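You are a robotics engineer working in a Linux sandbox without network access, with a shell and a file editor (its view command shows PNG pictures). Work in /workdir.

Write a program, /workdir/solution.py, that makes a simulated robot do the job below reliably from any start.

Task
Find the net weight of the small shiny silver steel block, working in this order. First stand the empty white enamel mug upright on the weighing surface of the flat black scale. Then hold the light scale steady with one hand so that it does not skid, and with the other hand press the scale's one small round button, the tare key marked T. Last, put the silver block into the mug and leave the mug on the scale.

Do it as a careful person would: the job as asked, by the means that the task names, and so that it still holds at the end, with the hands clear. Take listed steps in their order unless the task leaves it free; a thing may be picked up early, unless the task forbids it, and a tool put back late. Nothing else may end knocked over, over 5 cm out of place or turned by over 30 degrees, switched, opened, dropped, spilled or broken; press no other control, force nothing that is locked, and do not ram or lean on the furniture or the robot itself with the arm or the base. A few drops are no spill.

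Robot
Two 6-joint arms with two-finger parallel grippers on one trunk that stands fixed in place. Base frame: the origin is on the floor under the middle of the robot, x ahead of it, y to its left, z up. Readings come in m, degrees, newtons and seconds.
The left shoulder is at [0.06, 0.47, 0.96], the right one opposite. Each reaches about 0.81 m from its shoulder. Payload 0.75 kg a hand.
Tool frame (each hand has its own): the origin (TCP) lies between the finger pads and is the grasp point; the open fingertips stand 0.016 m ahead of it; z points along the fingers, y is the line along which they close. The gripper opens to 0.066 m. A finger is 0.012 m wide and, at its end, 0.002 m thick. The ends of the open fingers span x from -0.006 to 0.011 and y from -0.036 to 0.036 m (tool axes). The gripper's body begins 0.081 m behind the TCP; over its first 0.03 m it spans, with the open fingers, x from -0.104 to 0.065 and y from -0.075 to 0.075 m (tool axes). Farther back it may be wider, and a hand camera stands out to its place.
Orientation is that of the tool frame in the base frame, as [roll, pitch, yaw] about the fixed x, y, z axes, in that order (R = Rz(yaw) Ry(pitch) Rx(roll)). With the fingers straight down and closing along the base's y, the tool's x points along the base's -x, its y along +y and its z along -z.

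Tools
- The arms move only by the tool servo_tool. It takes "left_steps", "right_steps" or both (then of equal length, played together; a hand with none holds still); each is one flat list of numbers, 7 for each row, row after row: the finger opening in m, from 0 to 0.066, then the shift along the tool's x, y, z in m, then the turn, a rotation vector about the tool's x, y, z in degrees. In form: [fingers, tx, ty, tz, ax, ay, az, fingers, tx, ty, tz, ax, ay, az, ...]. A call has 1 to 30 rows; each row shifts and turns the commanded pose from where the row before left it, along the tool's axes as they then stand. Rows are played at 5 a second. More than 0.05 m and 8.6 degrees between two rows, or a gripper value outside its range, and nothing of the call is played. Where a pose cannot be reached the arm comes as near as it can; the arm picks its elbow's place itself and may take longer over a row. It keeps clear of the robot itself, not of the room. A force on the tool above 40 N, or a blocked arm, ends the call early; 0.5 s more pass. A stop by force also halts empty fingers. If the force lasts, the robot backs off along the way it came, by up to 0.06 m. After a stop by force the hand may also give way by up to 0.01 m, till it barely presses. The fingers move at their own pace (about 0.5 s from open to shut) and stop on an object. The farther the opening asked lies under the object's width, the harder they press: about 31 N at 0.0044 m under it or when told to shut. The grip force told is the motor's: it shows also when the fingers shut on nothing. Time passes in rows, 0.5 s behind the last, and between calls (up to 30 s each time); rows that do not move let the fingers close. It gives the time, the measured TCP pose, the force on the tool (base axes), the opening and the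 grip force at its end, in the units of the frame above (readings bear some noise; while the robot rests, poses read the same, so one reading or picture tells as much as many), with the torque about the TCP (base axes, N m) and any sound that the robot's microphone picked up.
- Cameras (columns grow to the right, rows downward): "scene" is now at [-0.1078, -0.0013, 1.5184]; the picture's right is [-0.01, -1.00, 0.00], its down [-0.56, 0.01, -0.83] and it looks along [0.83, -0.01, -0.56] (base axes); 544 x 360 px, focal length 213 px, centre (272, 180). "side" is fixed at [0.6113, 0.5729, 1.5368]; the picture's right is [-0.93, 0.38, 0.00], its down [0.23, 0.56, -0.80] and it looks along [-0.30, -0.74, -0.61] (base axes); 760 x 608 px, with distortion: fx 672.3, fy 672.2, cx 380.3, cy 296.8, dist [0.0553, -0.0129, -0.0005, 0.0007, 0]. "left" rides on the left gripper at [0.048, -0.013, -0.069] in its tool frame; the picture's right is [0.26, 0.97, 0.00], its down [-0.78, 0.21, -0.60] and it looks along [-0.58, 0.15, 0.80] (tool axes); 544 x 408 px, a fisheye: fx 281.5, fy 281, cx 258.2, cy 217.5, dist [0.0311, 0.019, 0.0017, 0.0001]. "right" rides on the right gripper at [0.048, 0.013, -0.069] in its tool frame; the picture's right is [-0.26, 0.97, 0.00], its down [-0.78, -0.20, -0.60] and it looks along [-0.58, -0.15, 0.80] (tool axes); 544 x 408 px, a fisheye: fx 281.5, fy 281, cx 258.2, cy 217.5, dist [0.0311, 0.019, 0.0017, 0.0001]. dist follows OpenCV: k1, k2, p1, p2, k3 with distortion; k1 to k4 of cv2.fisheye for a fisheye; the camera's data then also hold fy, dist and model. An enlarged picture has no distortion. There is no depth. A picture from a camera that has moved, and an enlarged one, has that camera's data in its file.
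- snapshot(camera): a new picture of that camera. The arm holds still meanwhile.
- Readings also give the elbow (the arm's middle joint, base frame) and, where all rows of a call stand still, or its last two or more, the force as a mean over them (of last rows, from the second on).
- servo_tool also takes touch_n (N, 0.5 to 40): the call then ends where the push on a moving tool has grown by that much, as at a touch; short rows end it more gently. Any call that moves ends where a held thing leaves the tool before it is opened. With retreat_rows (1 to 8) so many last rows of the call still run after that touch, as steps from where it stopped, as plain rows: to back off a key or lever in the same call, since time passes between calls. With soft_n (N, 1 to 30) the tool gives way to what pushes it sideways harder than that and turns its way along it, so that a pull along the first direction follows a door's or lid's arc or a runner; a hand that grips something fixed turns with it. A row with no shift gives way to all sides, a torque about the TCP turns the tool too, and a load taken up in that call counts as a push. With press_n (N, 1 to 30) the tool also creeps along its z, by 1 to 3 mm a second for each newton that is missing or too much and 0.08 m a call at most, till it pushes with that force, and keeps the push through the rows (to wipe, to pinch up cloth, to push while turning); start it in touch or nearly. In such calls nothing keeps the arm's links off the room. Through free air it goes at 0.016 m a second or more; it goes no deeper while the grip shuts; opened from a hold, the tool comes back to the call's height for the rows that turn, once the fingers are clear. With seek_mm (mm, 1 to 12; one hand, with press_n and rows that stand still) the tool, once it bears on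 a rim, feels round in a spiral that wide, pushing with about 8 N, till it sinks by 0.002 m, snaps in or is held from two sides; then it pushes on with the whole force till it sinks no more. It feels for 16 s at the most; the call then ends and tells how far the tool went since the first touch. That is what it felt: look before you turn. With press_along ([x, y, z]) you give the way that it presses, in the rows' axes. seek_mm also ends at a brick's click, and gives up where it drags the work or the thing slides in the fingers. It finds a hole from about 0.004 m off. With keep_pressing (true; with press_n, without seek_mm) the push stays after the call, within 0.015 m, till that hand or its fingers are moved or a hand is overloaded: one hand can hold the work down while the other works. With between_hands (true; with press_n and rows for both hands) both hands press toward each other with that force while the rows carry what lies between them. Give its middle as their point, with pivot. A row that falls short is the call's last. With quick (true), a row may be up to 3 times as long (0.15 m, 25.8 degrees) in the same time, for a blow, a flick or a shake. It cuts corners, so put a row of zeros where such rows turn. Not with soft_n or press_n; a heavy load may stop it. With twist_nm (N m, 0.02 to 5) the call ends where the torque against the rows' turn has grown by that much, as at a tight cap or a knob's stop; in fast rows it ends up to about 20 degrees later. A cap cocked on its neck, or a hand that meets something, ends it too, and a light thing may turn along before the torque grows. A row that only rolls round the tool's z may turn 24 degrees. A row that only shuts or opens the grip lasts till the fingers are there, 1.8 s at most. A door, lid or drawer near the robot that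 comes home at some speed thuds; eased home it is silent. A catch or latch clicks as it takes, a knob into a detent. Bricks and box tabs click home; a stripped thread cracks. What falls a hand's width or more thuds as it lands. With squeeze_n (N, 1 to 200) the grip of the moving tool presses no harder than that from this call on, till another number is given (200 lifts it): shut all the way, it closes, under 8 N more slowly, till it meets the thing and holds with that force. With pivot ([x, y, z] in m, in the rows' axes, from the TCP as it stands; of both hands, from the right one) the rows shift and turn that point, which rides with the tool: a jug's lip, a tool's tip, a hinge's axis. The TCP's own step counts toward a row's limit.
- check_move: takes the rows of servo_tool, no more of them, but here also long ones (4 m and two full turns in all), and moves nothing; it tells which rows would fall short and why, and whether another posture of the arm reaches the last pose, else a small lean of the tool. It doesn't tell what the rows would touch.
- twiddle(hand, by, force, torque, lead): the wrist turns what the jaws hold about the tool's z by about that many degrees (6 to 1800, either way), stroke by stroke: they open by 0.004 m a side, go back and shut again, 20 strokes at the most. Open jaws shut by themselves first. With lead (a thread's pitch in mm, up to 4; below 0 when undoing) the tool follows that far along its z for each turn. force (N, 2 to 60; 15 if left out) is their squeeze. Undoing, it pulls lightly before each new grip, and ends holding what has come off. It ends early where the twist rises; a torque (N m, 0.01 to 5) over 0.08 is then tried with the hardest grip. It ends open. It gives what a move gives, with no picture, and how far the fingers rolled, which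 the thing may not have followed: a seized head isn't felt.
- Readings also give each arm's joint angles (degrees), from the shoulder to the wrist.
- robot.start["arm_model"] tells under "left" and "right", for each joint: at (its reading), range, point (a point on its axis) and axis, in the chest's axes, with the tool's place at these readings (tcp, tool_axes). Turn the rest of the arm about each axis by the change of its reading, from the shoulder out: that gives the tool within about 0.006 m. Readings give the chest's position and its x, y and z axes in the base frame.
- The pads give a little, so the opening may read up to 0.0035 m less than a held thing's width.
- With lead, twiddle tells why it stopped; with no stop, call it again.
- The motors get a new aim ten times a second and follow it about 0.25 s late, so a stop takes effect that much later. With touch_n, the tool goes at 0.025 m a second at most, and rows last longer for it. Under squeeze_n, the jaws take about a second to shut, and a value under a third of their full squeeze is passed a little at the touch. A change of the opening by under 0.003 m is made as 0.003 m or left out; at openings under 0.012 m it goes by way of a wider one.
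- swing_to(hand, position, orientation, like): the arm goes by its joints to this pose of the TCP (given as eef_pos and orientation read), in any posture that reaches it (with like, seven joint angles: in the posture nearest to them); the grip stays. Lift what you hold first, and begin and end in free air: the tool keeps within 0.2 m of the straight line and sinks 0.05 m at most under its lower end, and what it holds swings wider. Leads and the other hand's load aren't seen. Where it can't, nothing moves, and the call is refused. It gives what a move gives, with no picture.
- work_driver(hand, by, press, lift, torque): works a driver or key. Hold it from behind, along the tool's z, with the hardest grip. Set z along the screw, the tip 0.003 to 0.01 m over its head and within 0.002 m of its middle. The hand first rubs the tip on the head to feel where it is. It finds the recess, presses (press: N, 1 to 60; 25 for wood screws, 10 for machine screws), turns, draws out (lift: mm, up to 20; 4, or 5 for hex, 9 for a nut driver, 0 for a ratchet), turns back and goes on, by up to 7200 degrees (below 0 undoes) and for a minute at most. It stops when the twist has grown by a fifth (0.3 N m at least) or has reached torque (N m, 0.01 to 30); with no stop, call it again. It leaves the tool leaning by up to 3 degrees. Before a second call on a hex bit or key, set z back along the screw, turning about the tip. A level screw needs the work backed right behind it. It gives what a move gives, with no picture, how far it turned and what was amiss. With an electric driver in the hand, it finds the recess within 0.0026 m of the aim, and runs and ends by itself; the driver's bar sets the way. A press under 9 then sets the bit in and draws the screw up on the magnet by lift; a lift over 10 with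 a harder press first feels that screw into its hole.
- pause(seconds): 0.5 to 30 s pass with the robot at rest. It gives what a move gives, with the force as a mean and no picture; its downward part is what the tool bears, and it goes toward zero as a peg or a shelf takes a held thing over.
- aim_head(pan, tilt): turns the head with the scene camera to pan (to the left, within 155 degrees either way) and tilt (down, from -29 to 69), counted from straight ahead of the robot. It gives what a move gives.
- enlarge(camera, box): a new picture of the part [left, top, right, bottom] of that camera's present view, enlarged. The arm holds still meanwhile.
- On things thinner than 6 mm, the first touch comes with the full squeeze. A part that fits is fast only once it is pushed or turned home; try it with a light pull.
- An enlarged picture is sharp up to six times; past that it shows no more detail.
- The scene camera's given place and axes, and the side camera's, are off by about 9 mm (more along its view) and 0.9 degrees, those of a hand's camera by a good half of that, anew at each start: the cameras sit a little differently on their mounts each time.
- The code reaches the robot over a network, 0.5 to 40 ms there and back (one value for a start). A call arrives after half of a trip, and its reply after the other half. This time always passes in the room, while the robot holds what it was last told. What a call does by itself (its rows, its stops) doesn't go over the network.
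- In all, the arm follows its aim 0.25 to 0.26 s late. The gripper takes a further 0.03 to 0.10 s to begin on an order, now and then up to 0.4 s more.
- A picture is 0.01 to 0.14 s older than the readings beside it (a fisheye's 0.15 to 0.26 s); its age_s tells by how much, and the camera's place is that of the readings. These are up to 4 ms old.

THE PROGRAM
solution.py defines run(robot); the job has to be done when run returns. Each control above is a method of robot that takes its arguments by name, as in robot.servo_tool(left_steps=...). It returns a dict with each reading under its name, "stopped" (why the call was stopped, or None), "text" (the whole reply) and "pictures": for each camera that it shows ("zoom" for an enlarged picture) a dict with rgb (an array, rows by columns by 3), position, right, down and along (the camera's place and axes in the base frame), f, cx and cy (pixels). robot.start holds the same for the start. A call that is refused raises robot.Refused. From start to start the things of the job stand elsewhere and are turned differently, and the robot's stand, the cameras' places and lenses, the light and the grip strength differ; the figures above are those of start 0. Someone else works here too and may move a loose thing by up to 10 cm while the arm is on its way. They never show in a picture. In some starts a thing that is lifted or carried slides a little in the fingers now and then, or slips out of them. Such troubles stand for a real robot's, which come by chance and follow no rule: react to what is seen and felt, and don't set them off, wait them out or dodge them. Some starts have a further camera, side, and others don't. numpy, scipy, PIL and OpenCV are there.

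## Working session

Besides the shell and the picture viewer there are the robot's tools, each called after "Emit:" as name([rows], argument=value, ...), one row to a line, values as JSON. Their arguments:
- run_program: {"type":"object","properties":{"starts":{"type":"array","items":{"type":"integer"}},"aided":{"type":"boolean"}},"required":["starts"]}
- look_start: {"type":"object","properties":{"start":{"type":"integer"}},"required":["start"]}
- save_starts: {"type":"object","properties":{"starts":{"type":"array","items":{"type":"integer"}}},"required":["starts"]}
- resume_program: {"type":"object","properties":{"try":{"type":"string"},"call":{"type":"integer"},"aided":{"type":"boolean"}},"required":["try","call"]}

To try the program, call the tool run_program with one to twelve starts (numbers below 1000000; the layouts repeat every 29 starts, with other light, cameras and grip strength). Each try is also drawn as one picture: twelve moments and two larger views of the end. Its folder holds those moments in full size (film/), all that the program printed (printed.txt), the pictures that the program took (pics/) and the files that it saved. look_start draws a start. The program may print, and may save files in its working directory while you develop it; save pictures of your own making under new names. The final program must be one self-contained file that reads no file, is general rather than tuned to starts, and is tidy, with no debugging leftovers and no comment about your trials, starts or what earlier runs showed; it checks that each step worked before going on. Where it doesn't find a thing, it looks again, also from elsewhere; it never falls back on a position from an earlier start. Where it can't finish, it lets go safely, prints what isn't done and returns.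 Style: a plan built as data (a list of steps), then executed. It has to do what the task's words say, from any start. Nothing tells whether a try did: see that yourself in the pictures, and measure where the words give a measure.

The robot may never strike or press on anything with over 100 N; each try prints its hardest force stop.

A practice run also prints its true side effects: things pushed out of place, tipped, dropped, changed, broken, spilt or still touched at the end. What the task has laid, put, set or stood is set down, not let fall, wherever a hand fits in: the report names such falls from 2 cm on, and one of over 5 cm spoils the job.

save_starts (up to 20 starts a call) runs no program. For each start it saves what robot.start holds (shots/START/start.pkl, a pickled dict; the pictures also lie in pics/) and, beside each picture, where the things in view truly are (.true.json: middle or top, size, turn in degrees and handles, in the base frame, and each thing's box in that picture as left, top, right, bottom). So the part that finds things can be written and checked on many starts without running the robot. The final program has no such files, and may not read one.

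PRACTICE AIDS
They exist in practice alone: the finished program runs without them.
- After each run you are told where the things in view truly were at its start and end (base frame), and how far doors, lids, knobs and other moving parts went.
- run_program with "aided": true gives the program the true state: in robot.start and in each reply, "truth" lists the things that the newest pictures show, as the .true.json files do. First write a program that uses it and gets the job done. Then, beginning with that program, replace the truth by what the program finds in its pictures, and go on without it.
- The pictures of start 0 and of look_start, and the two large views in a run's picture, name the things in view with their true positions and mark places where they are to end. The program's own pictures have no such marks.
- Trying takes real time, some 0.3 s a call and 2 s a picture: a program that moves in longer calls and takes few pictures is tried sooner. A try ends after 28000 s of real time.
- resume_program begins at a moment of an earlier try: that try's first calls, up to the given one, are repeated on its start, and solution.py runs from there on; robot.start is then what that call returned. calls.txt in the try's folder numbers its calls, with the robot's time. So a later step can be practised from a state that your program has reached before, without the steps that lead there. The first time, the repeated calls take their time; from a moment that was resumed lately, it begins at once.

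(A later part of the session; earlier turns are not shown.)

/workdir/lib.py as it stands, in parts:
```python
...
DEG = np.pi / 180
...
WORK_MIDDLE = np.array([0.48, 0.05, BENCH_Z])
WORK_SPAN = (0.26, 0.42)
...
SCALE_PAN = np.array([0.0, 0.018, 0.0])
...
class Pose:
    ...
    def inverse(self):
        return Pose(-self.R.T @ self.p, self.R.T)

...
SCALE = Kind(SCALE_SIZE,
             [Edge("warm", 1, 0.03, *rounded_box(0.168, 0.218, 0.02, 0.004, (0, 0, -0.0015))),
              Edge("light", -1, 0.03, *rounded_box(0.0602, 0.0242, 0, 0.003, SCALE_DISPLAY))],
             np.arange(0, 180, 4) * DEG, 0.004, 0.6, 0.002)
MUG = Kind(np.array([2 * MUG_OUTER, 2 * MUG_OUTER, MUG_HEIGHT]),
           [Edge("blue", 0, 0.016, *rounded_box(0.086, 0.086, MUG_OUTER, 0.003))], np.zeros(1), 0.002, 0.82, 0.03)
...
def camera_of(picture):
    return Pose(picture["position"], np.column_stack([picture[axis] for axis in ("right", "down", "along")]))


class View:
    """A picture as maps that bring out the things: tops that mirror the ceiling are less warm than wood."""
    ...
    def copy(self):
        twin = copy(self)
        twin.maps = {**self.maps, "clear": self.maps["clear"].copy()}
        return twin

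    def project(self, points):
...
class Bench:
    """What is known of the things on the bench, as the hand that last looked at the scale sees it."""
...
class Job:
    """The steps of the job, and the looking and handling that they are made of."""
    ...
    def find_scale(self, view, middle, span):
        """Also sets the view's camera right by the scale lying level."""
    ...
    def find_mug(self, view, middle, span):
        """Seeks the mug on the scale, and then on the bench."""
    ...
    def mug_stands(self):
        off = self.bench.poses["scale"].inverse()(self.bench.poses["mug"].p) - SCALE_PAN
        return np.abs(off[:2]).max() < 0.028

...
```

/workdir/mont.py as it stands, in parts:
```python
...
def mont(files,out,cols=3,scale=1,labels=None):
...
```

Emit:
run_program(starts=[1000,1001,1002,1003,1004,1005,1006,1007,1008,1009,1010,1011])

```text
start 1000: the program ran to its end; ended at 269 s after 200 calls; force stops 0; side effects: none; picture: runs/032_start1000/film.png
truly, at the start (base frame, m): enamel mug middle [0.404, -0.164, 0.94], turned -127.0 degrees; parts scale pan top [0.531, 0.086, 0.918], turned 91.0 degrees; parts scale middle [0.549, 0.086, 0.909], turned 91.0 degrees; hydraulic shop press middle [-2.13, -0.57, 0.765], turned 90.0 degrees; parts scale tare button middle [0.634, 0.142, 0.919], slid to -0.0 (shut 0.0, open 0.002); steel spacer block middle [0.365, 0.119, 0.907], turned -105.0 degrees; powder coated bracket middle [0.39, 0.45, 0.917], turned 100.0 degrees; finishing rag middle [0.583, 0.264, 0.902], its own corners [[0.663, 0.228, 0.901], [0.659, 0.228, 0.903], [0.51, 0.231, 0.901], [0.507, 0.234, 0.901]], 55% lying open; dial gauge plunger middle [0.6, -0.39, 1.054], slid to -0.0 (shut 0.0,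 open 0.03)
truly, at the end (base frame, m): enamel mug middle [0.506, 0.074, 0.958], turned -155.0 degrees; parts scale pan top [0.531, 0.086, 0.918], turned 91.0 degrees; parts scale middle [0.549, 0.086, 0.909], turned 91.0 degrees; hydraulic shop press middle [-2.13, -0.57, 0.765], turned 90.0 degrees; parts scale tare button middle [0.634, 0.142, 0.919], slid to -0.0 (shut 0.0, open 0.002); steel spacer block middle [0.529, 0.072, 0.942], turned 123.0 degrees; powder coated bracket middle [0.39, 0.45, 0.917], turned 100.0 degrees; tinned lug on a board middle [0.45, -0.47, 0.911], turned -90.0 degrees; gummed carburetor middle [0.47, 0.55, 0.926], turned 105.0 degrees; wire splice with sleeve middle [0.45, -0.65, 0.907], turned 100.0 degrees; dial gauge plunger middle [0.6, -0.39, 1.054], slid to -0.0 (shut 0.0, open 0.03); solder spool middle [0.55, -0.503, 0.914], turned -90.0 degrees; dial gauge stand middle [0.613, -0.39, 0.995], turned -90.0 degrees
truly, parts that move: parts scale tare button slides from 0 (shut) to 2 (open) mm: -0 at the start, -0 to 2 on the way, -0 at the end; dial gauge plunger slides from 0 (shut) to 30 (open) mm: -0 at the start, -0 to -0 on the way, -0 at the end; paint shaker switch turns from 0 (shut) to 50 (open) degrees: -0 at the start, -0 to -0 on the way, -0 at the end; paint shaker cradle turns from -40 (shut) to 40 (open) degrees: -40 at the start, -40 to -40 on the way, -40 at the end; tape drawer slides from 0 (shut) to 328 (open) mm: 0 at the start, 0 to 0 on the way, 0 at the end; screwdriver drawer slides from 0 (shut) to 328 (open) mm: -0 at the start, -0 to -0 on the way, -0 at the end; soldering station dial turns from 0 (shut) to 200 (open) degrees: 0 at the start, 0 to 0 on the way, 0 at the end; ultrasonic cleaner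 switch turns from 0 (shut) to 50 (open) degrees: -0 at the start, -0 to -0 on the way, -0 at the end
Done; the display could not be read.

start 1001: the program ran to its end; ended at 224 s after 172 calls; force stops 0; side effects: none; picture: runs/032_start1001/film.png
truly, at the start (base frame, m): enamel mug middle [0.51, -0.097, 0.94], turned 64.0 degrees; parts scale pan top [0.531, 0.194, 0.918], turned -56.0 degrees; parts scale middle [0.516, 0.184, 0.909], turned -56.0 degrees; parts scale tare button middle [0.476, 0.09, 0.919], slid to -0.0 (shut 0.0, open 0.002); steel spacer block middle [0.474, 0.013, 0.907], turned 140.0 degrees; wire splice with sleeve middle [0.5, -0.55, 0.907], turned 100.0 degrees; tinned lug on a board middle [0.5, -0.37, 0.911], turned -90.0 degrees; solder spool middle [0.6, -0.403, 0.914], turned -90.0 degrees; dial gauge plunger middle [0.65, -0.29, 1.054], slid to -0.0 (shut 0.0, open 0.03)
truly, at the end (base frame, m): enamel mug middle [0.545, 0.192, 0.958], turned 23.0 degrees; parts scale pan top [0.531, 0.194, 0.918], turned -56.0 degrees; parts scale middle [0.516, 0.184, 0.909], turned -56.0 degrees; parts scale tare button middle [0.476, 0.09, 0.919], slid to -0.0 (shut 0.0, open 0.002); steel spacer block middle [0.545, 0.18, 0.929], turned 153.0 degrees; powder coated bracket middle [0.44, 0.55, 0.917], turned 100.0 degrees; wire splice with sleeve middle [0.5, -0.55, 0.907], turned 100.0 degrees; tinned lug on a board middle [0.5, -0.37, 0.911], turned -90.0 degrees; gummed carburetor middle [0.52, 0.65, 0.926], turned 105.0 degrees; solder spool middle [0.6, -0.403, 0.914], turned -90.0 degrees
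truly, parts that move: parts scale tare button slides from 0 (shut) to 2 (open) mm: -0 at the start, -0 to 1.4 on the way, -0 at the end; dial gauge plunger slides from 0 (shut) to 30 (open) mm: -0 at the start, -0 to -0 on the way, -0 at the end; paint shaker switch turns from 0 (shut) to 50 (open) degrees: -0 at the start, -0 to -0 on the way, -0 at the end; screwdriver drawer slides from 0 (shut) to 328 (open) mm: -0 at the start, -0 to -0 on the way, -0 at the end; soldering station dial turns from 0 (shut) to 200 (open) degrees: 0 at the start, 0 to 0 on the way, 0 at the end; tape drawer slides from 0 (shut) to 328 (open) mm: 0 at the start, 0 to 0 on the way, 0 at the end; ultrasonic cleaner switch turns from 0 (shut) to 50 (open) degrees: -0 at the start, -0 to -0 on the way, -0 at the end; paint shaker cradle turns from -40 (shut) to 40 (open) degrees: -40 at the start, -40 to -40 on the way, -40 at the end
Done; the display shows a net weight of 140 g.

start 1002: the program ran to its end; ended at 193 s after 142 calls; force stops 0; side effects: none; picture: runs/032_start1002/film.png
truly, at the start (base frame, m): enamel mug middle [0.413, -0.131, 0.94], turned -88.0 degrees; parts scale pan top [0.554, 0.087, 0.918], turned -162.0 degrees; parts scale middle [0.548, 0.104, 0.909], turned -162.0 degrees; hydraulic shop press middle [-2.13, -0.52, 0.765], turned 90.0 degrees; parts scale tare button middle [0.469, 0.169, 0.919], slid to -0.0 (shut 0.0, open 0.002); steel spacer block middle [0.368, 0.073, 0.907], turned -171.0 degrees; tinned lug on a board middle [0.45, -0.42, 0.911], turned -90.0 degrees; wire splice with sleeve middle [0.45, -0.6, 0.907], turned 100.0 degrees; dial gauge plunger middle [0.6, -0.34, 1.054], slid to -0.0 (shut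 0.0, open 0.03); solder spool middle [0.55, -0.453, 0.914], turned -90.0 degrees; dial gauge stand middle [0.613, -0.34, 0.995], turned -90.0 degrees
truly, at the end (base frame, m): enamel mug middle [0.559, 0.064, 0.958], turned -76.0 degrees; parts scale pan top [0.554, 0.088, 0.918], turned -162.0 degrees; parts scale middle [0.549, 0.105, 0.909], turned -162.0 degrees; hydraulic shop press middle [-2.13, -0.52, 0.765], turned 90.0 degrees; parts scale tare button middle [0.469, 0.169, 0.919], slid to -0.0 (shut 0.0, open 0.002); steel spacer block middle [0.57, 0.071, 0.942], turned -36.0 degrees; powder coated bracket middle [0.39, 0.5, 0.917], turned 100.0 degrees; tinned lug on a board middle [0.45, -0.42, 0.911], turned -90.0 degrees; gummed carburetor middle [0.47, 0.6, 0.926], turned 105.0 degrees; wire splice with sleeve middle [0.45, -0.6, 0.907], turned 100.0 degrees; dial gauge plunger middle [0.6, -0.34, 1.054], slid to -0.0 (shut 0.0, open 0.03); solder spool middle [0.55, -0.453, 0.914], turned -90.0 degrees; dial gauge stand middle [0.613, -0.34, 0.995], turned -90.0 degrees; finishing rag middle [0.583, 0.314, 0.902], its own corners [[0.663, 0.278, 0.901], [0.659, 0.278, 0.903], [0.51, 0.281, 0.901], [0.507, 0.284, 0.901]], 55% lying open
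truly, parts that move: parts scale tare button slides from 0 (shut) to 2 (open) mm: -0 at the start, -0 to 1.9 on the way, -0 at the end; dial gauge plunger slides from 0 (shut) to 30 (open) mm: -0 at the start, -0 to -0 on the way, -0 at the end; paint shaker switch turns from 0 (shut) to 50 (open) degrees: -0 at the start, -0 to -0 on the way, -0 at the end; tape drawer slides from 0 (shut) to 328 (open) mm: 0 at the start, 0 to 0 on the way, 0 at the end; paint shaker cradle turns from -40 (shut) to 40 (open) degrees: -40 at the start, -40 to -40 on the way, -40 at the end; ultrasonic cleaner switch turns from 0 (shut) to 50 (open) degrees: -0 at the start, -0 to -0 on the way, -0 at the end; screwdriver drawer slides from 0 (shut) to 328 (open) mm: -0 at the start, -0 to -0 on the way, -0 at the end; soldering station dial turns from 0 (shut) to 200 (open) degrees: 0 at the start, 0 to 0 on the way, 0 at the end
Done; the display shows a net weight of 140 g.

start 1003: the program ran to its end; ended at 289 s after 208 calls; force stops 0; side effects: none; picture: runs/032_start1003/film.png
truly, at the start (base frame, m): enamel mug middle [0.411, -0.184, 0.94], turned -75.0 degrees; parts scale pan top [0.515, 0.079, 0.918], turned 99.0 degrees; parts scale middle [0.533, 0.082, 0.909], turned 99.0 degrees; hydraulic shop press middle [-2.13, -0.57, 0.765], turned 90.0 degrees; parts scale tare button middle [0.609, 0.15, 0.919], slid to -0.0 (shut 0.0, open 0.002); steel spacer block middle [0.388, -0.066, 0.907], turned 157.0 degrees; powder coated bracket middle [0.39, 0.45, 0.917], turned 100.0 degrees; finishing rag middle [0.583, 0.264, 0.902], its own corners [[0.663, 0.228, 0.901], [0.659, 0.228, 0.903], [0.51, 0.231, 0.901], [0.507, 0.234, 0.901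]], 55% lying open; dial gauge plunger middle [0.6, -0.39, 1.054], slid to -0.0 (shut 0.0, open 0.03)
truly, at the end (base frame, m): enamel mug middle [0.504, 0.059, 0.958], turned -136.0 degrees; parts scale pan top [0.517, 0.081, 0.918], turned 99.0 degrees; parts scale middle [0.535, 0.084, 0.909], turned 99.0 degrees; hydraulic shop press middle [-2.13, -0.57, 0.765], turned 90.0 degrees; parts scale tare button middle [0.611, 0.152, 0.919], slid to -0.0 (shut 0.0, open 0.002); steel spacer block middle [0.526, 0.058, 0.942], turned -59.0 degrees; powder coated bracket middle [0.39, 0.45, 0.917], turned 100.0 degrees; tinned lug on a board middle [0.45, -0.47, 0.911], turned -90.0 degrees; gummed carburetor middle [0.47, 0.55, 0.926], turned 105.0 degrees; wire splice with sleeve middle [0.45, -0.65, 0.907], turned 100.0 degrees; dial gauge plunger middle [0.6, -0.39, 1.054], slid to -0.0 (shut 0.0, open 0.03); solder spool middle [0.55, -0.503, 0.914], turned -90.0 degrees; dial gauge stand middle [0.613, -0.39, 0.995], turned -90.0 degrees
truly, parts that move: parts scale tare button slides from 0 (shut) to 2 (open) mm: -0 at the start, -0 to 2 on the way, -0 at the end; dial gauge plunger slides from 0 (shut) to 30 (open) mm: -0 at the start, -0 to -0 on the way, -0 at the end; paint shaker switch turns from 0 (shut) to 50 (open) degrees: -0 at the start, -0 to -0 on the way, -0 at the end; screwdriver drawer slides from 0 (shut) to 328 (open) mm: -0 at the start, -0 to -0 on the way, -0 at the end; soldering station dial turns from 0 (shut) to 200 (open) degrees: 0 at the start, 0 to 0 on the way, 0 at the end; paint shaker cradle turns from -40 (shut) to 40 (open) degrees: -40 at the start, -40 to -40 on the way, -40 at the end; tape drawer slides from 0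 (shut) to 328 (open) mm: 0 at the start, 0 to 0 on the way, 0 at the end; ultrasonic cleaner switch turns from 0 (shut) to 50 (open) degrees: -0 at the start, -0 to -0 on the way, -0 at the end
Trying to stand the mug on the scale: the mug is not where it was
Done; the display could not be read.

start 1004: the program ran to its end; ended at 418 s after 300 calls; force stops 0; side effects: none; picture: runs/032_start1004/film.png
truly, at the start (base frame, m): enamel mug middle [0.441, -0.182, 0.94], turned -120.0 degrees; parts scale pan top [0.539, 0.027, 0.918], turned 155.0 degrees; parts scale middle [0.547, 0.043, 0.909], turned 155.0 degrees; parts scale tare button middle [0.534, 0.144, 0.919], slid to -0.0 (shut 0.0, open 0.002); steel spacer block middle [0.373, 0.083, 0.907], turned -39.0 degrees; dial gauge plunger middle [0.6, -0.34, 1.054], slid to -0.0 (shut 0.0, open 0.03); tinned lug on a board middle [0.45, -0.42, 0.911], turned -90.0 degrees
truly, at the end (base frame, m): enamel mug middle [0.552, 0.01, 0.958], turned -51.0 degrees; parts scale pan top [0.546, 0.029, 0.918], turned 156.0 degrees; parts scale middle [0.553, 0.046, 0.909], turned 156.0 degrees; parts scale tare button middle [0.538, 0.147, 0.919], slid to -0.0 (shut 0.0, open 0.002); steel spacer block middle [0.553, 0.028, 0.929], turned -12.0 degrees; powder coated bracket middle [0.39, 0.5, 0.917], turned 100.0 degrees; tinned lug on a board middle [0.45, -0.42, 0.911], turned -90.0 degrees; gummed carburetor middle [0.47, 0.6, 0.926], turned 105.0 degrees; wire splice with sleeve middle [0.45, -0.6, 0.907], turned 100.0 degrees; dial gauge plunger middle [0.6, -0.34, 1.054], slid to -0.0 (shut 0.0, open 0.03); solder spool middle [0.55, -0.452, 0.914], turned -90.0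 degrees; dial gauge stand middle [0.613, -0.34, 0.995], turned -90.0 degrees; finishing rag middle [0.583, 0.314, 0.902], its own corners [[0.663, 0.279, 0.901], [0.659, 0.279, 0.903], [0.51, 0.281, 0.901], [0.507, 0.284, 0.901]], 55% lying open
truly, parts that move: parts scale tare button slides from 0 (shut) to 2 (open) mm: -0 at the start, -0 to 1.7 on the way, -0 at the end; dial gauge plunger slides from 0 (shut) to 30 (open) mm: -0 at the start, -0 to -0 on the way, -0 at the end; paint shaker switch turns from 0 (shut) to 50 (open) degrees: -0 at the start, -0 to -0 on the way, -0 at the end; screwdriver drawer slides from 0 (shut) to 328 (open) mm: 0 at the start, 0 to 0 on the way, 0 at the end; paint shaker cradle turns from -40 (shut) to 40 (open) degrees: -40 at the start, -40 to -40 on the way, -40 at the end; soldering station dial turns from 0 (shut) to 200 (open) degrees: 0 at the start, 0 to 0 on the way, 0 at the end; tape drawer slides from 0 (shut) to 328 (open) mm: 0 at the start, 0 to 0 on the way, 0 at the end; ultrasonic cleaner switch turns from 0 (shut) to 50 (open) degrees: -0 at the start, -0 to -0 on the way, -0 at the end
Trying to put the block into the mug: the block can't be brought to its place
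Trying to put the block into the mug: the block can't be brought to its place
Done; the display shows a net weight of 140 g.

start 1005: the program ran to its end; ended at 186 s after 134 calls; force stops 0; side effects: none; picture: runs/032_start1005/film.png
truly, at the start (base frame, m): enamel mug middle [0.372, -0.02, 0.94], turned 142.0 degrees; parts scale pan top [0.524, 0.17, 0.918], turned 176.0 degrees; parts scale middle [0.525, 0.188, 0.909], turned 176.0 degrees; hydraulic shop press middle [-2.18, -0.47, 0.765], turned 90.0 degrees; parts scale tare button middle [0.476, 0.278, 0.919], slid to -0.0 (shut 0.0, open 0.002); steel spacer block middle [0.382, 0.159, 0.907], turned -145.0 degrees; wire splice with sleeve middle [0.4, -0.55, 0.907], turned 100.0 degrees; tinned lug on a board middle [0.4, -0.37, 0.911], turned -90.0 degrees; dial gauge plunger middle [0.55, -0.29, 1.054], slid to -0.0 (shut 0.0, open 0.03); solder spool middle [0.5, -0.403, 0.914], turned -90.0 degrees; tapper spindle middle [0.46, -0.81, 1.06], slid to 0.0 (shut 0.0, open 0.012); dial gauge stand middle [0.563, -0.29, 0.995], turned -90.0 degrees; finishing rag middle [0.533, 0.364, 0.902], its own corners [[0.613, 0.328, 0.901], [0.609, 0.328, 0.903], [0.46, 0.331, 0.901], [0.457, 0.334, 0.901]], 55% lying open; tapper crank middle [0.46, -0.869, 1.151], turned to 0.0 degrees (shut 0.0, open 4320.0); powder coated bracket middle [0.34, 0.55, 0.917], turned 100.0 degrees; paint shaker switch middle [0.654, 0.11, 0.929], turned to -0.0 degrees (shut 0.0, open 50.0)
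truly, at the end (base frame, m): enamel mug middle [0.514, 0.176, 0.958], turned -165.0 degrees; parts scale pan top [0.525, 0.172, 0.918], turned 176.0 degrees; parts scale middle [0.526, 0.19, 0.909], turned 176.0 degrees; hydraulic shop press middle [-2.18, -0.47, 0.765], turned 90.0 degrees; parts scale tare button middle [0.478, 0.28, 0.919], slid to -0.0 (shut 0.0, open 0.002); steel spacer block middle [0.533, 0.179, 0.929], turned -28.0 degrees; powder coated bracket middle [0.34, 0.55, 0.917], turned 100.0 degrees; wire splice with sleeve middle [0.4, -0.55, 0.907], turned 100.0 degrees; tinned lug on a board middle [0.4, -0.37, 0.911], turned -90.0 degrees; gummed carburetor middle [0.42, 0.65, 0.926], turned 105.0 degrees; solder spool middle [0.5, -0.403, 0.914], turned -90.0 degrees; dial gauge plunger middle [0.55, -0.29, 1.054], slid to -0.0 (shut 0.0, open 0.03); finishing rag middle [0.533, 0.364, 0.902], its own corners [[0.613, 0.328, 0.901], [0.609, 0.328, 0.903], [0.46, 0.331, 0.901], [0.457, 0.334, 0.901]], 55% lying open; tapper spindle middle [0.46, -0.81, 1.06], slid to 0.0 (shut 0.0, open 0.012); dial gauge stand middle [0.563, -0.29, 0.995], turned -90.0 degrees; tapper crank middle [0.46, -0.869, 1.151], turned to 0.0 degrees (shut 0.0, open 4320.0)
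truly, parts that move: parts scale tare button slides from 0 (shut) to 2 (open) mm: -0 at the start, -0 to 2 on the way, -0 at the end; dial gauge plunger slides from 0 (shut) to 30 (open) mm: -0 at the start, -0 to -0 on the way, -0 at the end; tapper spindle slides from 0 (shut) to 12 (open) mm: 0 at the start, 0 to 0 on the way, 0 at the end; tapper crank turns from 0 (shut) to 4320 (open) degrees: 0 at the start, 0 to 0 on the way, 0 at the end; paint shaker switch turns from 0 (shut) to 50 (open) degrees: -0 at the start, -0 to -0 on the way, -0 at the end; paint shaker cradle turns from -40 (shut) to 40 (open) degrees: -40 at the start, -40 to -40 on the way, -40 at the end; ultrasonic cleaner switch turns from 0 (shut) to 50 (open) degrees: -0 at the start, -0 to -0 on the way, -0 at the end; tape drawer slides from 0 (shut) to 328 (open) mm: 0 at the start, 0 to 0 on the way, 0 at the end
Done; the display shows a net weight of 140 g.

start 1006: the program ran to its end; ended at 524 s after 382 calls; force stops 0; side effects: none; picture: runs/032_start1006/film.png
truly, at the start (base frame, m): enamel mug middle [0.348, -0.019, 0.94], turned -170.0 degrees; parts scale pan top [0.503, 0.217, 0.918], turned 11.0 degrees; parts scale middle [0.506, 0.199, 0.909], turned 11.0 degrees; parts scale tare button middle [0.577, 0.125, 0.919], slid to -0.0 (shut 0.0, open 0.002); steel spacer block middle [0.344, 0.098, 0.907], turned 107.0 degrees; wire splice with sleeve middle [0.4, -0.55, 0.907], turned 100.0 degrees; tinned lug on a board middle [0.4, -0.37, 0.911], turned -90.0 degrees; dial gauge plunger middle [0.55, -0.29, 1.054], slid to -0.0 (shut 0.0, open 0.03); solder spool middle [0.5, -0.403, 0.914], turned -90.0 degrees; dial gauge stand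 middle [0.563, -0.29, 0.995], turned -90.0 degrees; tapper spindle middle [0.46, -0.81, 1.06], slid to 0.0 (shut 0.0, open 0.012); finishing rag middle [0.533, 0.364, 0.902], its own corners [[0.613, 0.328, 0.901], [0.609, 0.328, 0.903], [0.46, 0.331, 0.901], [0.457, 0.334, 0.901]], 55% lying open; powder coated bracket middle [0.34, 0.55, 0.917], turned 100.0 degrees; tapper crank middle [0.46, -0.869, 1.151], turned to 0.0 degrees (shut 0.0, open 4320.0); paint shaker switch middle [0.654, 0.11, 0.929], turned to -0.0 degrees (shut 0.0, open 50.0)
truly, at the end (base frame, m): enamel mug middle [0.474, 0.231, 0.958], turned -160.0 degrees; parts scale pan top [0.503, 0.217, 0.918], turned 11.0 degrees; parts scale middle [0.506, 0.199, 0.909], turned 11.0 degrees; hydraulic shop press middle [-2.18, -0.47, 0.765], turned 90.0 degrees; parts scale tare button middle [0.577, 0.125, 0.919], slid to -0.0 (shut 0.0, open 0.002); steel spacer block middle [0.487, 0.235, 0.929], turned 149.0 degrees; powder coated bracket middle [0.34, 0.55, 0.917], turned 100.0 degrees; wire splice with sleeve middle [0.4, -0.55, 0.907], turned 100.0 degrees; tinned lug on a board middle [0.4, -0.37, 0.911], turned -90.0 degrees; gummed carburetor middle [0.42, 0.65, 0.926], turned 105.0 degrees; solder spool middle [0.5, -0.403, 0.914], turned -90.0 degrees; dial gauge plunger middle [0.55, -0.29, 1.054], slid to -0.0 (shut 0.0, open 0.03); finishing rag middle [0.533, 0.364, 0.902], its own corners [[0.613, 0.328, 0.901], [0.609, 0.328, 0.903], [0.46, 0.331, 0.901], [0.457, 0.334, 0.901]], 55% lying open; tapper spindle middle [0.46, -0.81, 1.06], slid to 0.0 (shut 0.0, open 0.012); dial gauge stand middle [0.563, -0.29, 0.995], turned -90.0 degrees
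truly, parts that move: parts scale tare button slides from 0 (shut) to 2 (open) mm: -0 at the start, -0 to 2 on the way, -0 at the end; dial gauge plunger slides from 0 (shut) to 30 (open) mm: -0 at the start, -0 to -0 on the way, -0 at the end; tapper spindle slides from 0 (shut) to 12 (open) mm: 0 at the start, 0 to 0 on the way, 0 at the end; tapper crank turns from 0 (shut) to 4320 (open) degrees: 0 at the start, 0 to 0 on the way, 0 at the end; paint shaker switch turns from 0 (shut) to 50 (open) degrees: -0 at the start, -0 to -0 on the way, -0 at the end; ultrasonic cleaner switch turns from 0 (shut) to 50 (open) degrees: -0 at the start, -0 to -0 on the way, -0 at the end; tape drawer slides from 0 (shut) to 328 (open) mm: 0 at the start, 0 to 0 on the way, 0 at the end; paint shaker cradle turns from -40 (shut) to 40 (open) degrees: -40 at the start, -40 to -40 on the way, -40 at the end
Done; the display shows a net weight of 140 g.

start 1007: the program ran to its end; ended at 274 s after 199 calls; force stops 0; side effects: none; picture: runs/032_start1007/film.png
truly, at the start (base frame, m): enamel mug middle [0.345, -0.133, 0.94], turned 134.0 degrees; parts scale pan top [0.498, 0.136, 0.918], turned 73.0 degrees; parts scale middle [0.515, 0.131, 0.909], turned 73.0 degrees; parts scale tare button middle [0.613, 0.158, 0.919], slid to -0.0 (shut 0.0, open 0.002); steel spacer block middle [0.32, 0.136, 0.907], turned -60.0 degrees; tinned lug on a board middle [0.4, -0.42, 0.911], turned -90.0 degrees; wire splice with sleeve middle [0.4, -0.6, 0.907], turned 100.0 degrees; dial gauge plunger middle [0.55, -0.34, 1.054], slid to -0.0 (shut 0.0, open 0.03); solder spool middle [0.5, -0.453, 0.914], turned -90.0 degrees; dial gauge stand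 middle [0.563, -0.34, 0.995], turned -90.0 degrees; finishing rag middle [0.533, 0.314, 0.902], its own corners [[0.613, 0.278, 0.901], [0.609, 0.278, 0.903], [0.46, 0.281, 0.901], [0.457, 0.284, 0.901]], 55% lying open
truly, at the end (base frame, m): enamel mug middle [0.477, 0.141, 0.958], turned 105.0 degrees; parts scale pan top [0.498, 0.136, 0.918], turned 73.0 degrees; parts scale middle [0.515, 0.131, 0.909], turned 73.0 degrees; parts scale tare button middle [0.613, 0.158, 0.919], slid to -0.0 (shut 0.0, open 0.002); steel spacer block middle [0.489, 0.118, 0.929], turned -38.0 degrees; powder coated bracket middle [0.34, 0.5, 0.917], turned 100.0 degrees; tinned lug on a board middle [0.4, -0.42, 0.911], turned -90.0 degrees; gummed carburetor middle [0.42, 0.6, 0.926], turned 105.0 degrees; wire splice with sleeve middle [0.4, -0.6, 0.907], turned 100.0 degrees; dial gauge plunger middle [0.55, -0.34, 1.054], slid to -0.0 (shut 0.0, open 0.03); solder spool middle [0.5, -0.453, 0.914], turned -90.0 degrees; dial gauge stand middle [0.563, -0.34, 0.995], turned -90.0 degrees; finishing rag middle [0.533, 0.314, 0.902], its own corners [[0.613, 0.278, 0.901], [0.609, 0.278, 0.903], [0.46, 0.281, 0.901], [0.457, 0.284, 0.901]], 55% lying open
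truly, parts that move: parts scale tare button slides from 0 (shut) to 2 (open) mm: -0 at the start, -0 to 2 on the way, -0 at the end; dial gauge plunger slides from 0 (shut) to 30 (open) mm: -0 at the start, -0 to -0 on the way, -0 at the end; paint shaker switch turns from 0 (shut) to 50 (open) degrees: -0 at the start, -0 to -0 on the way, -0 at the end; paint shaker cradle turns from -40 (shut) to 40 (open) degrees: -40 at the start, -40 to -40 on the way, -40 at the end; tape drawer slides from 0 (shut) to 328 (open) mm: 0 at the start, 0 to 0 on the way, 0 at the end; screwdriver drawer slides from 0 (shut) to 328 (open) mm: -0 at the start, -0 to -0 on the way, -0 at the end; soldering station dial turns from 0 (shut) to 200 (open) degrees: 0 at the start, 0 to 0 on the way, 0 at the end; ultrasonic cleaner switch turns from 0 (shut) to 50 (open) degrees: -0 at the start, -0 to -0 on the way, -0 at the end
Done; the display could not be read.

start 1008: the program ran to its end; ended at 311 s after 226 calls; force stops 0; side effects: none; picture: runs/032_start1008/film.png
truly, at the start (base frame, m): enamel mug middle [0.396, -0.15, 0.94], turned -138.0 degrees; parts scale pan top [0.43, 0.121, 0.918], turned -88.0 degrees; parts scale middle [0.412, 0.12, 0.909], turned -88.0 degrees; hydraulic shop press middle [-2.18, -0.571, 0.765], turned 90.0 degrees; parts scale tare button middle [0.328, 0.062, 0.919], slid to -0.0 (shut 0.0, open 0.002); steel spacer block middle [0.335, -0.014, 0.907], turned 53.0 degrees; finishing rag middle [0.533, 0.264, 0.902], its own corners [[0.613, 0.229, 0.901], [0.609, 0.229, 0.903], [0.46, 0.231, 0.901], [0.457, 0.234, 0.901]], 55% lying open; powder coated bracket middle [0.34, 0.45, 0.917], turned 100.0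 degrees
truly, at the end (base frame, m): enamel mug middle [0.428, 0.131, 0.958], turned 106.0 degrees; parts scale pan top [0.43, 0.121, 0.918], turned -88.0 degrees; parts scale middle [0.412, 0.12, 0.909], turned -88.0 degrees; hydraulic shop press middle [-2.18, -0.571, 0.765], turned 90.0 degrees; parts scale tare button middle [0.328, 0.062, 0.919], slid to -0.0 (shut 0.0, open 0.002); steel spacer block middle [0.439, 0.109, 0.929], turned 139.0 degrees; powder coated bracket middle [0.34, 0.45, 0.917], turned 100.0 degrees; tinned lug on a board middle [0.4, -0.47, 0.911], turned -90.0 degrees; gummed carburetor middle [0.42, 0.55, 0.926], turned 105.0 degrees; dial gauge plunger middle [0.55, -0.39, 1.054], slid to -0.0 (shut 0.0, open 0.03); wire splice with sleeve middle [0.4, -0.65, 0.907], turned 100.0 degrees; solder spool middle [0.5, -0.502, 0.914], turned -90.0 degrees; dial gauge stand middle [0.563, -0.39, 0.995], turned -90.0 degrees; finishing rag middle [0.533, 0.264, 0.902], its own corners [[0.613, 0.229, 0.901], [0.609, 0.229, 0.903], [0.46, 0.231, 0.901], [0.457, 0.234, 0.901]], 55% lying open; rusty coat hook middle [0.4, 0.8, 0.919], turned 110.0 degrees
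truly, parts that move: parts scale tare button slides from 0 (shut) to 2 (open) mm: -0 at the start, -0 to 1.3 on the way, -0 at the end; dial gauge plunger slides from 0 (shut) to 30 (open) mm: -0 at the start, -0 to -0 on the way, -0 at the end; paint shaker switch turns from 0 (shut) to 50 (open) degrees: -0 at the start, -0 to -0 on the way, -0 at the end; tape drawer slides from 0 (shut) to 328 (open) mm: 0 at the start, 0 to 0 on the way, 0 at the end; paint shaker cradle turns from -40 (shut) to 40 (open) degrees: -40 at the start, -40 to -40 on the way, -40 at the end; screwdriver drawer slides from 0 (shut) to 328 (open) mm: -0 at the start, -0 to -0 on the way, -0 at the end; soldering station dial turns from 0 (shut) to 200 (open) degrees: 0 at the start, 0 to 0 on the way, 0 at the end; ultrasonic cleaner switch turns from 0 (shut) to 50 (open) degrees: -0 at the start, -0 to -0 on the way, -0 at the end
Trying to stand the mug on the scale: the mug is not where it was
Done; the display shows a net weight of 140 g.

start 1009: the program ran to its end; ended at 236 s after 173 calls; force stops 0; side effects: none; picture: runs/032_start1009/film.png
truly, at the start (base frame, m): enamel mug middle [0.4, -0.243, 0.94], turned -142.0 degrees; parts scale pan top [0.531, 0.067, 0.918], turned -96.0 degrees; parts scale middle [0.513, 0.069, 0.909], turned -96.0 degrees; parts scale tare button middle [0.422, 0.022, 0.919], slid to -0.0 (shut 0.0, open 0.002); steel spacer block middle [0.303, -0.13, 0.907], turned -23.0 degrees; gummed carburetor middle [0.42, 0.5, 0.926], turned 105.0 degrees; powder coated bracket middle [0.34, 0.4, 0.917], turned 100.0 degrees; dial gauge plunger middle [0.55, -0.44, 1.054], slid to -0.0 (shut 0.0, open 0.03);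 rusty coat hook middle [0.4, 0.75, 0.919], turned 110.0 degrees; soldering iron lead middle [0.624, -0.294, 0.906]; finishing rag middle [0.533, 0.214, 0.902], its own corners [[0.613, 0.178, 0.901], [0.609, 0.178, 0.903], [0.46, 0.181, 0.901], [0.457, 0.184, 0.901]], 55% lying open; dial gauge stand middle [0.563, -0.44, 0.995], turned -90.0 degrees; paint shaker switch middle [0.654, -0.04, 0.929], turned to -0.0 degrees (shut 0.0, open 50.0); tinned lug on a board middle [0.4, -0.52, 0.911], turned -90.0 degrees
truly, at the end (base frame, m): enamel mug middle [0.515, 0.074, 0.958], turned 134.0 degrees; parts scale pan top [0.531, 0.067, 0.918], turned -95.0 degrees; parts scale middle [0.513, 0.069, 0.909], turned -95.0 degrees; parts scale tare button middle [0.422, 0.022, 0.919], slid to -0.0 (shut 0.0, open 0.002); steel spacer block middle [0.532, 0.069, 0.929], turned -21.0 degrees; powder coated bracket middle [0.34, 0.4, 0.917], turned 100.0 degrees; gummed carburetor middle [0.42, 0.5, 0.926], turned 105.0 degrees; tinned lug on a board middle [0.4, -0.52, 0.911], turned -90.0 degrees; dial gauge plunger middle [0.55, -0.44, 1.054], slid to -0.0 (shut 0.0, open 0.03); solder spool middle [0.5, -0.553, 0.914], turned -90.0 degrees; wire splice with sleeve middle [0.4, -0.7, 0.907], turned 100.0 degrees; dial gauge stand middle [0.563, -0.44, 0.995], turned -90.0 degrees; rusty coat hook middle [0.4, 0.75, 0.919], turned 110.0 degrees
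truly, parts that move: parts scale tare button slides from 0 (shut) to 2 (open) mm: -0 at the start, -0 to 2 on the way, -0 at the end; dial gauge plunger slides from 0 (shut) to 30 (open) mm: -0 at the start, -0 to -0 on the way, -0 at the end; paint shaker switch turns from 0 (shut) to 50 (open) degrees: -0 at the start, -0 to -0 on the way, -0 at the end; tape drawer slides from 0 (shut) to 328 (open) mm: 0 at the start, 0 to 0 on the way, 0 at the end; paint shaker cradle turns from -40 (shut) to 40 (open) degrees: -40 at the start, -40 to -40 on the way, -40 at the end; ultrasonic cleaner switch turns from 0 (shut) to 50 (open) degrees: -0 at the start, -0 to -0 on the way, -0 at the end; screwdriver drawer slides from 0 (shut) to 328 (open) mm: -0 at the start, -0 to -0 on the way, -0 at the end; soldering station dial turns from 0 (shut) to 200 (open) degrees: 0 at the start, 0 to 0 on the way, 0 at the end
Done; the display shows a net weight of 140 g.

start 1010: the program ran to its end; ended at 229 s after 169 calls; force stops 0; side effects: none; picture: runs/032_start1010/film.png
truly, at the start (base frame, m): enamel mug middle [0.506, -0.138, 0.94], turned -115.0 degrees; parts scale pan top [0.617, 0.098, 0.918], turned -114.0 degrees; parts scale middle [0.6, 0.105, 0.909], turned -114.0 degrees; hydraulic shop press middle [-2.08, -0.47, 0.765], turned 90.0 degrees; parts scale tare button middle [0.499, 0.089, 0.919], slid to -0.0 (shut 0.0, open 0.002); steel spacer block middle [0.396, 0.096, 0.907], turned 175.0 degrees; dial gauge plunger middle [0.65, -0.29, 1.054], slid to -0.0 (shut 0.0, open 0.03); tinned lug on a board middle [0.5, -0.37, 0.911], turned -90.0 degrees
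truly, at the end (base frame, m): enamel mug middle [0.61, 0.101, 0.958], turned -78.0 degrees; parts scale pan top [0.617, 0.098, 0.918], turned -114.0 degrees; parts scale middle [0.6, 0.105, 0.909], turned -114.0 degrees; hydraulic shop press middle [-2.08, -0.47, 0.765], turned 90.0 degrees; parts scale tare button middle [0.499, 0.089, 0.919], slid to -0.0 (shut 0.0, open 0.002); steel spacer block middle [0.624, 0.108, 0.943], turned -25.0 degrees; powder coated bracket middle [0.44, 0.55, 0.917], turned 100.0 degrees; wire splice with sleeve middle [0.5, -0.55, 0.907], turned 100.0 degrees; tinned lug on a board middle [0.5, -0.37, 0.911], turned -90.0 degrees; gummed carburetor middle [0.52, 0.65, 0.926], turned 105.0 degrees; solder spool middle [0.6, -0.403, 0.914], turned -90.0 degrees; dial gauge plunger middle [0.65, -0.29, 1.054], slid to -0.0 (shut 0.0, open 0.03)
truly, parts that move: parts scale tare button slides from 0 (shut) to 2 (open) mm: -0 at the start, -0 to 1 on the way, -0 at the end; dial gauge plunger slides from 0 (shut) to 30 (open) mm: -0 at the start, -0 to -0 on the way, -0 at the end; paint shaker switch turns from 0 (shut) to 50 (open) degrees: -0 at the start, -0 to -0 on the way, -0 at the end; screwdriver drawer slides from 0 (shut) to 328 (open) mm: -0 at the start, -0 to -0 on the way, -0 at the end; soldering station dial turns from 0 (shut) to 200 (open) degrees: 0 at the start, 0 to 0 on the way, 0 at the end; tape drawer slides from 0 (shut) to 328 (open) mm: 0 at the start, 0 to 0 on the way, 0 at the end; paint shaker cradle turns from -40 (shut) to 40 (open) degrees: -40 at the start, -40 to -40 on the way, -40 at the end; ultrasonic cleaner switch turns from 0 (shut) to 50 (open) degrees: -0 at the start, -0 to -0 on the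 way, -0 at the end
Done; the display shows a net weight of 140 g.

start 1011: the program ran to its end; ended at 283 s after 189 calls; force stops 0; side effects: none; picture: runs/032_start1011/film.png
truly, at the start (base frame, m): enamel mug middle [0.463, -0.072, 0.94], turned -11.0 degrees; parts scale pan top [0.607, 0.127, 0.918], turned 180.0 degrees; parts scale middle [0.607, 0.145, 0.909], turned 180.0 degrees; hydraulic shop press middle [-2.13, -0.52, 0.765], turned 90.0 degrees; parts scale tare button middle [0.552, 0.231, 0.919], slid to -0.0 (shut 0.0, open 0.002); steel spacer block middle [0.418, 0.086, 0.907], turned 156.0 degrees; tinned lug on a board middle [0.45, -0.42, 0.911], turned -90.0 degrees; wire splice with sleeve middle [0.45, -0.6, 0.907], turned 100.0 degrees; dial gauge plunger middle [0.6, -0.34, 1.054], slid to -0.0 (shut 0.0, open 0.03); solder spool middle [0.55, -0.453, 0.914], turned -90.0 degrees; finishing rag middle [0.583, 0.314, 0.902], its own corners [[0.663, 0.278, 0.901], [0.659, 0.278, 0.903], [0.51, 0.281, 0.901], [0.507, 0.284, 0.901]], 55% lying open; dial gauge stand middle [0.613, -0.34, 0.995], turned -90.0 degrees; powder coated bracket middle [0.39, 0.5, 0.917], turned 100.0 degrees
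truly, at the end (base frame, m): enamel mug middle [0.628, 0.128, 0.958], turned 9.0 degrees; parts scale pan top [0.609, 0.13, 0.918], turned -180.0 degrees; parts scale middle [0.609, 0.148, 0.909], turned -180.0 degrees; hydraulic shop press middle [-2.13, -0.52, 0.765], turned 90.0 degrees; parts scale tare button middle [0.554, 0.234, 0.919], slid to -0.0 (shut 0.0, open 0.002); steel spacer block middle [0.629, 0.112, 0.942], turned -33.0 degrees; powder coated bracket middle [0.39, 0.5, 0.917], turned 100.0 degrees; tinned lug on a board middle [0.45, -0.42, 0.911], turned -90.0 degrees; gummed carburetor middle [0.47, 0.6, 0.926], turned 105.0 degrees; wire splice with sleeve middle [0.45, -0.6, 0.907], turned 100.0 degrees; dial gauge plunger middle [0.6, -0.34, 1.054], slid to -0.0 (shut 0.0, open 0.03); solder spool middle [0.55, -0.453, 0.914], turned -90.0 degrees; dial gauge stand middle [0.613, -0.34, 0.995], turned -90.0 degrees; finishing rag middle [0.583, 0.314, 0.902], its own corners [[0.663, 0.278, 0.901], [0.659, 0.278, 0.903], [0.51, 0.281, 0.901], [0.507, 0.284, 0.901]], 55% lying open
truly, parts that move: parts scale tare button slides from 0 (shut) to 2 (open) mm: -0 at the start, -0 to 2 on the way, -0 at the end; dial gauge plunger slides from 0 (shut) to 30 (open) mm: -0 at the start, -0 to -0 on the way, -0 at the end; paint shaker switch turns from 0 (shut) to 50 (open) degrees: -0 at the start, -0 to -0 on the way, -0 at the end; screwdriver drawer slides from 0 (shut) to 328 (open) mm: -0 at the start, -0 to -0 on the way, -0 at the end; soldering station dial turns from 0 (shut) to 200 (open) degrees: 0 at the start, 0 to 0 on the way, 0 at the end; tape drawer slides from 0 (shut) to 328 (open) mm: 0 at the start, 0 to 0 on the way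, 0 at the end; ultrasonic cleaner switch turns from 0 (shut) to 50 (open) degrees: -0 at the start, -0 to -0 on the way, -0 at the end; paint shaker cradle turns from -40 (shut) to 40 (open) degrees: -40 at the start, -40 to -40 on the way, -40 at the end
Trying to put the block into the mug: the block is not where it was
Done; the display shows a net weight of 140 g.
```

```bash
cd /workdir && cmp lib.py solution.py && cmp solution.py runs/032_start1000/solution.py && echo "final build in place"; cat mont.py | head -20; for s in 1000 1003 1007 1006; do echo == $s; ls runs/032_start$s/pics | grep png | tail -n +5 | sed 's/.png//' | tr '\n' ' '; echo; done; ls runs/032_start1006/film
```

```text
final build in place
import sys
from PIL import Image, ImageDraw
def mont(files,out,cols=3,scale=1,labels=None):
    ims=[Image.open(f).convert('RGB') if isinstance(f,str) else Image.fromarray(f) for f in files]
    if scale!=1: ims=[im.resize((int(im.width*scale),int(im.height*scale)),Image.LANCZOS) for im in ims]
    w=max(i.width for i in ims); h=max(i.height for i in ims)
    W=Image.new('RGB',(w*min(cols,len(ims)),h*((len(ims)+cols-1)//cols)))
    for i,im in enumerate(ims):
        l=labels[i] if labels else (files[i].split('/')[-1] if isinstance(files[i],str) else str(i))
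        ImageDraw.Draw(im).text((4,4),str(l),fill=(255,255,0),stroke_width=1,stroke_fill=(0,0,0))
        W.paste(im,(w*(i%cols),h*(i//cols)))
    W.save(out)
if __name__=='__main__': mont(sys.argv[3:],sys.argv[1],int(sys.argv[2]))
== 1000
005_scene 006_zoom 011_right 016_right 021_right 033_zoom 050_left 055_left 059_left 073_zoom 088_zoom 093_right 103_left 112_right 113_zoom 132_left 133_zoom 137_left 138_zoom 164_zoom 165_zoom 170_left 175_zoom 180_left 184_left 189_left 190_zoom 201_left 214_zoom 215_zoom 220_left 224_left 228_left 
== 1003
005_scene 006_zoom 011_right 016_right 021_right 027_zoom 032_right 037_right 042_right 056_zoom 071_left 076_left 081_left 091_zoom 105_zoom 110_right 116_left 125_right 126_zoom 130_right 131_zoom 141_left 142_zoom 145_left 146_zoom 169_zoom 170_zoom 175_left 180_zoom 185_left 189_left 194_left 195_zoom 206_left 222_zoom 223_zoom 228_left 232_left 236_left 
== 1007
004_scene 005_zoom 010_right 015_right 020_right 032_zoom 050_left 055_left 060_left 073_zoom 086_zoom 091_right 101_left 111_right 112_zoom 130_left 131_zoom 135_left 136_zoom 159_zoom 160_zoom 165_left 170_zoom 175_left 179_left 184_left 185_zoom 197_left 211_zoom 212_zoom 216_left 221_left 225_left 
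== 1006
004_scene 005_zoom 010_left 015_left 020_left 034_zoom 049_zoom 054_left 059_left 064_left 075_zoom 087_zoom 092_left 097_left 102_left 112_zoom 126_zoom 131_left 135_left 140_left 150_zoom 163_zoom 168_right 174_left 183_right 184_zoom 200_left 201_zoom 205_left 206_zoom 236_zoom 237_zoom 242_left 246_left 252_zoom 256_left 262_left 266_left 277_zoom 290_zoom 294_right 300_left 308_right 309_zoom 326_left 327_zoom 330_left 331_zoom 359_zoom 360_zoom 364_left 368_left 374_zoom 378_left 382_left 387_left 388_zoom 398_left 412_zoom 413_zoom 417_left 422_left 
00_0s.png
01_21s.png
02_51s.png
03_75s.png
04_97s.png
05_122s.png
06_170s.png
07_215s.png
08_269s.png
09_334s.png
10_440s.png
11_524s.png
```

View /workdir/runs/032_start1006/film.png

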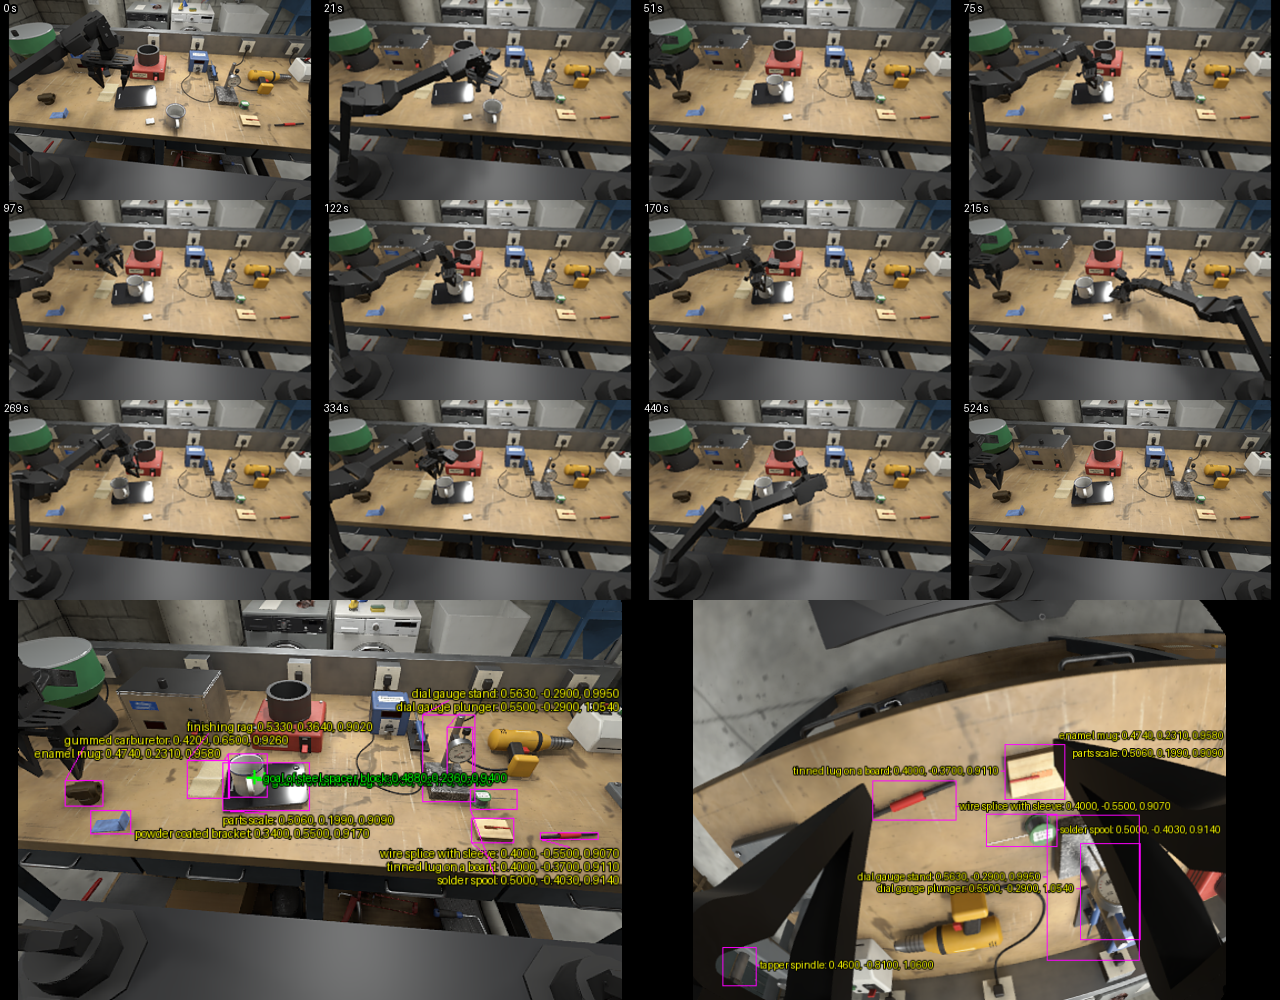

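```bash
cd /workdir && cat runs/032_start1006/pics/049_zoom.json | head -c 600; echo; cat > rp.py <<'E'
# replay survey on saved zooms: rp.py RUN n1 n2 ...
import sys,json,numpy as np,cv2
from PIL import Image
import lib; from lib import *
from mont import mont
np.set_printoptions(precision=1,suppress=True,linewidth=170)
def pic(run,name):
    d=json.load(open(f'{run}/pics/{name}.json')); d['rgb']=np.array(Image.open(f'{run}/pics/{name}.png').convert('RGB')); return d
if __name__=='__main__':
    run=sys.argv[1]; job=Job.__new__(Job); job.bench=Bench(); job.poor_looks=[]; ims=[]; lab=[]
    for n in sys.argv[2:]:
        p=pic(run,'%03d_zoom'%int(n)); v=View(p,camera_of(p))
        ok=job.find_scale(v,WORK_MIDDLE,WORK_SPAN); m=job.find_mug(v,WORK_MIDDLE,WORK_SPAN); b=job.bench
        S,M=b.poses['scale'],b.poses['mug']
        print(n,ok,m,'scale',S.p*1e3,'%.0f'%(S.yaw/DEG),'ev %.2f'%b.end_evidence,'mug',M.p*1e3,'off',(S.inverse()(M.p)-SCALE_PAN)*1e3,job.mug_stands())
        im=p['rgb'].copy()
        for P,K,c in((S,SCALE,(0,255,0)),(M,MUG,(255,0,255))):
            for u in v.project(P(np.vstack([e.points for e in K.edges]))): cv2.circle(im,(int(u[0]),int(u[1])),0,c,-1)
        u=v.project(S.p).astype(int); ims.append(cv2.resize(im[max(u[1]-70,0):u[1]+50,max(u[0]-80,0):u[0]+80],None,fx=2,fy=2)); lab.append(n)
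    mont(ims,'/tmp/b.png',4,1,lab)
E
python3 rp.py runs/032_start1006 5 49 87 126 163 236 252 290
```

```text
{"position": [-0.1179, 0.0077, 1.4985], "right": [0.0859, -0.9963, 0.0], "down": [-0.716, -0.0617, -0.6954], "along": [0.6928, 0.0597, -0.7187], "f": 537.1, "cx": 269.8, "cy": 179.5, "age_s": 0.127}
5 True True scale [493.2 207.4 918. ] 11 ev 0.06 mug [350.2  -8.6 979.7] off [-182.3 -202.1   61.7] False
49 True True scale [493.2 207.4 918. ] 11 ev 0.12 mug [502.6 191.  997.7] off [  6.  -36.   79.7] False
87 True True scale [493.2 207.4 918. ] 11 ev 0.18 mug [495.9 189.  997.7] off [ -1.  -36.6  79.7] False
126 True True scale [493.3 207.4 918. ] 11 ev 0.24 mug [495.9 189.3 997.8] off [ -0.9 -36.3  79.8] False
163 True True scale [493.7 207.5 918. ] 11 ev 0.33 mug [476.8 238.6 997.5] off [-10.6  15.8  79.5] True
236 True True scale [493.8 207.5 918. ] 11 ev 0.39 mug [469.6 262.5 997.8] off [-13.1  40.6  79.8] False
252 True True scale [493.7 207.5 918. ] 11 ev 0.46 mug [469.4 262.4 997.8] off [-13.3  40.6  79.8] False
290 True True scale [493.6 207.4 918. ] 11 ev 0.53 mug [478.8 240.1 997.7] off [-8.2 16.9 79.7] True
```

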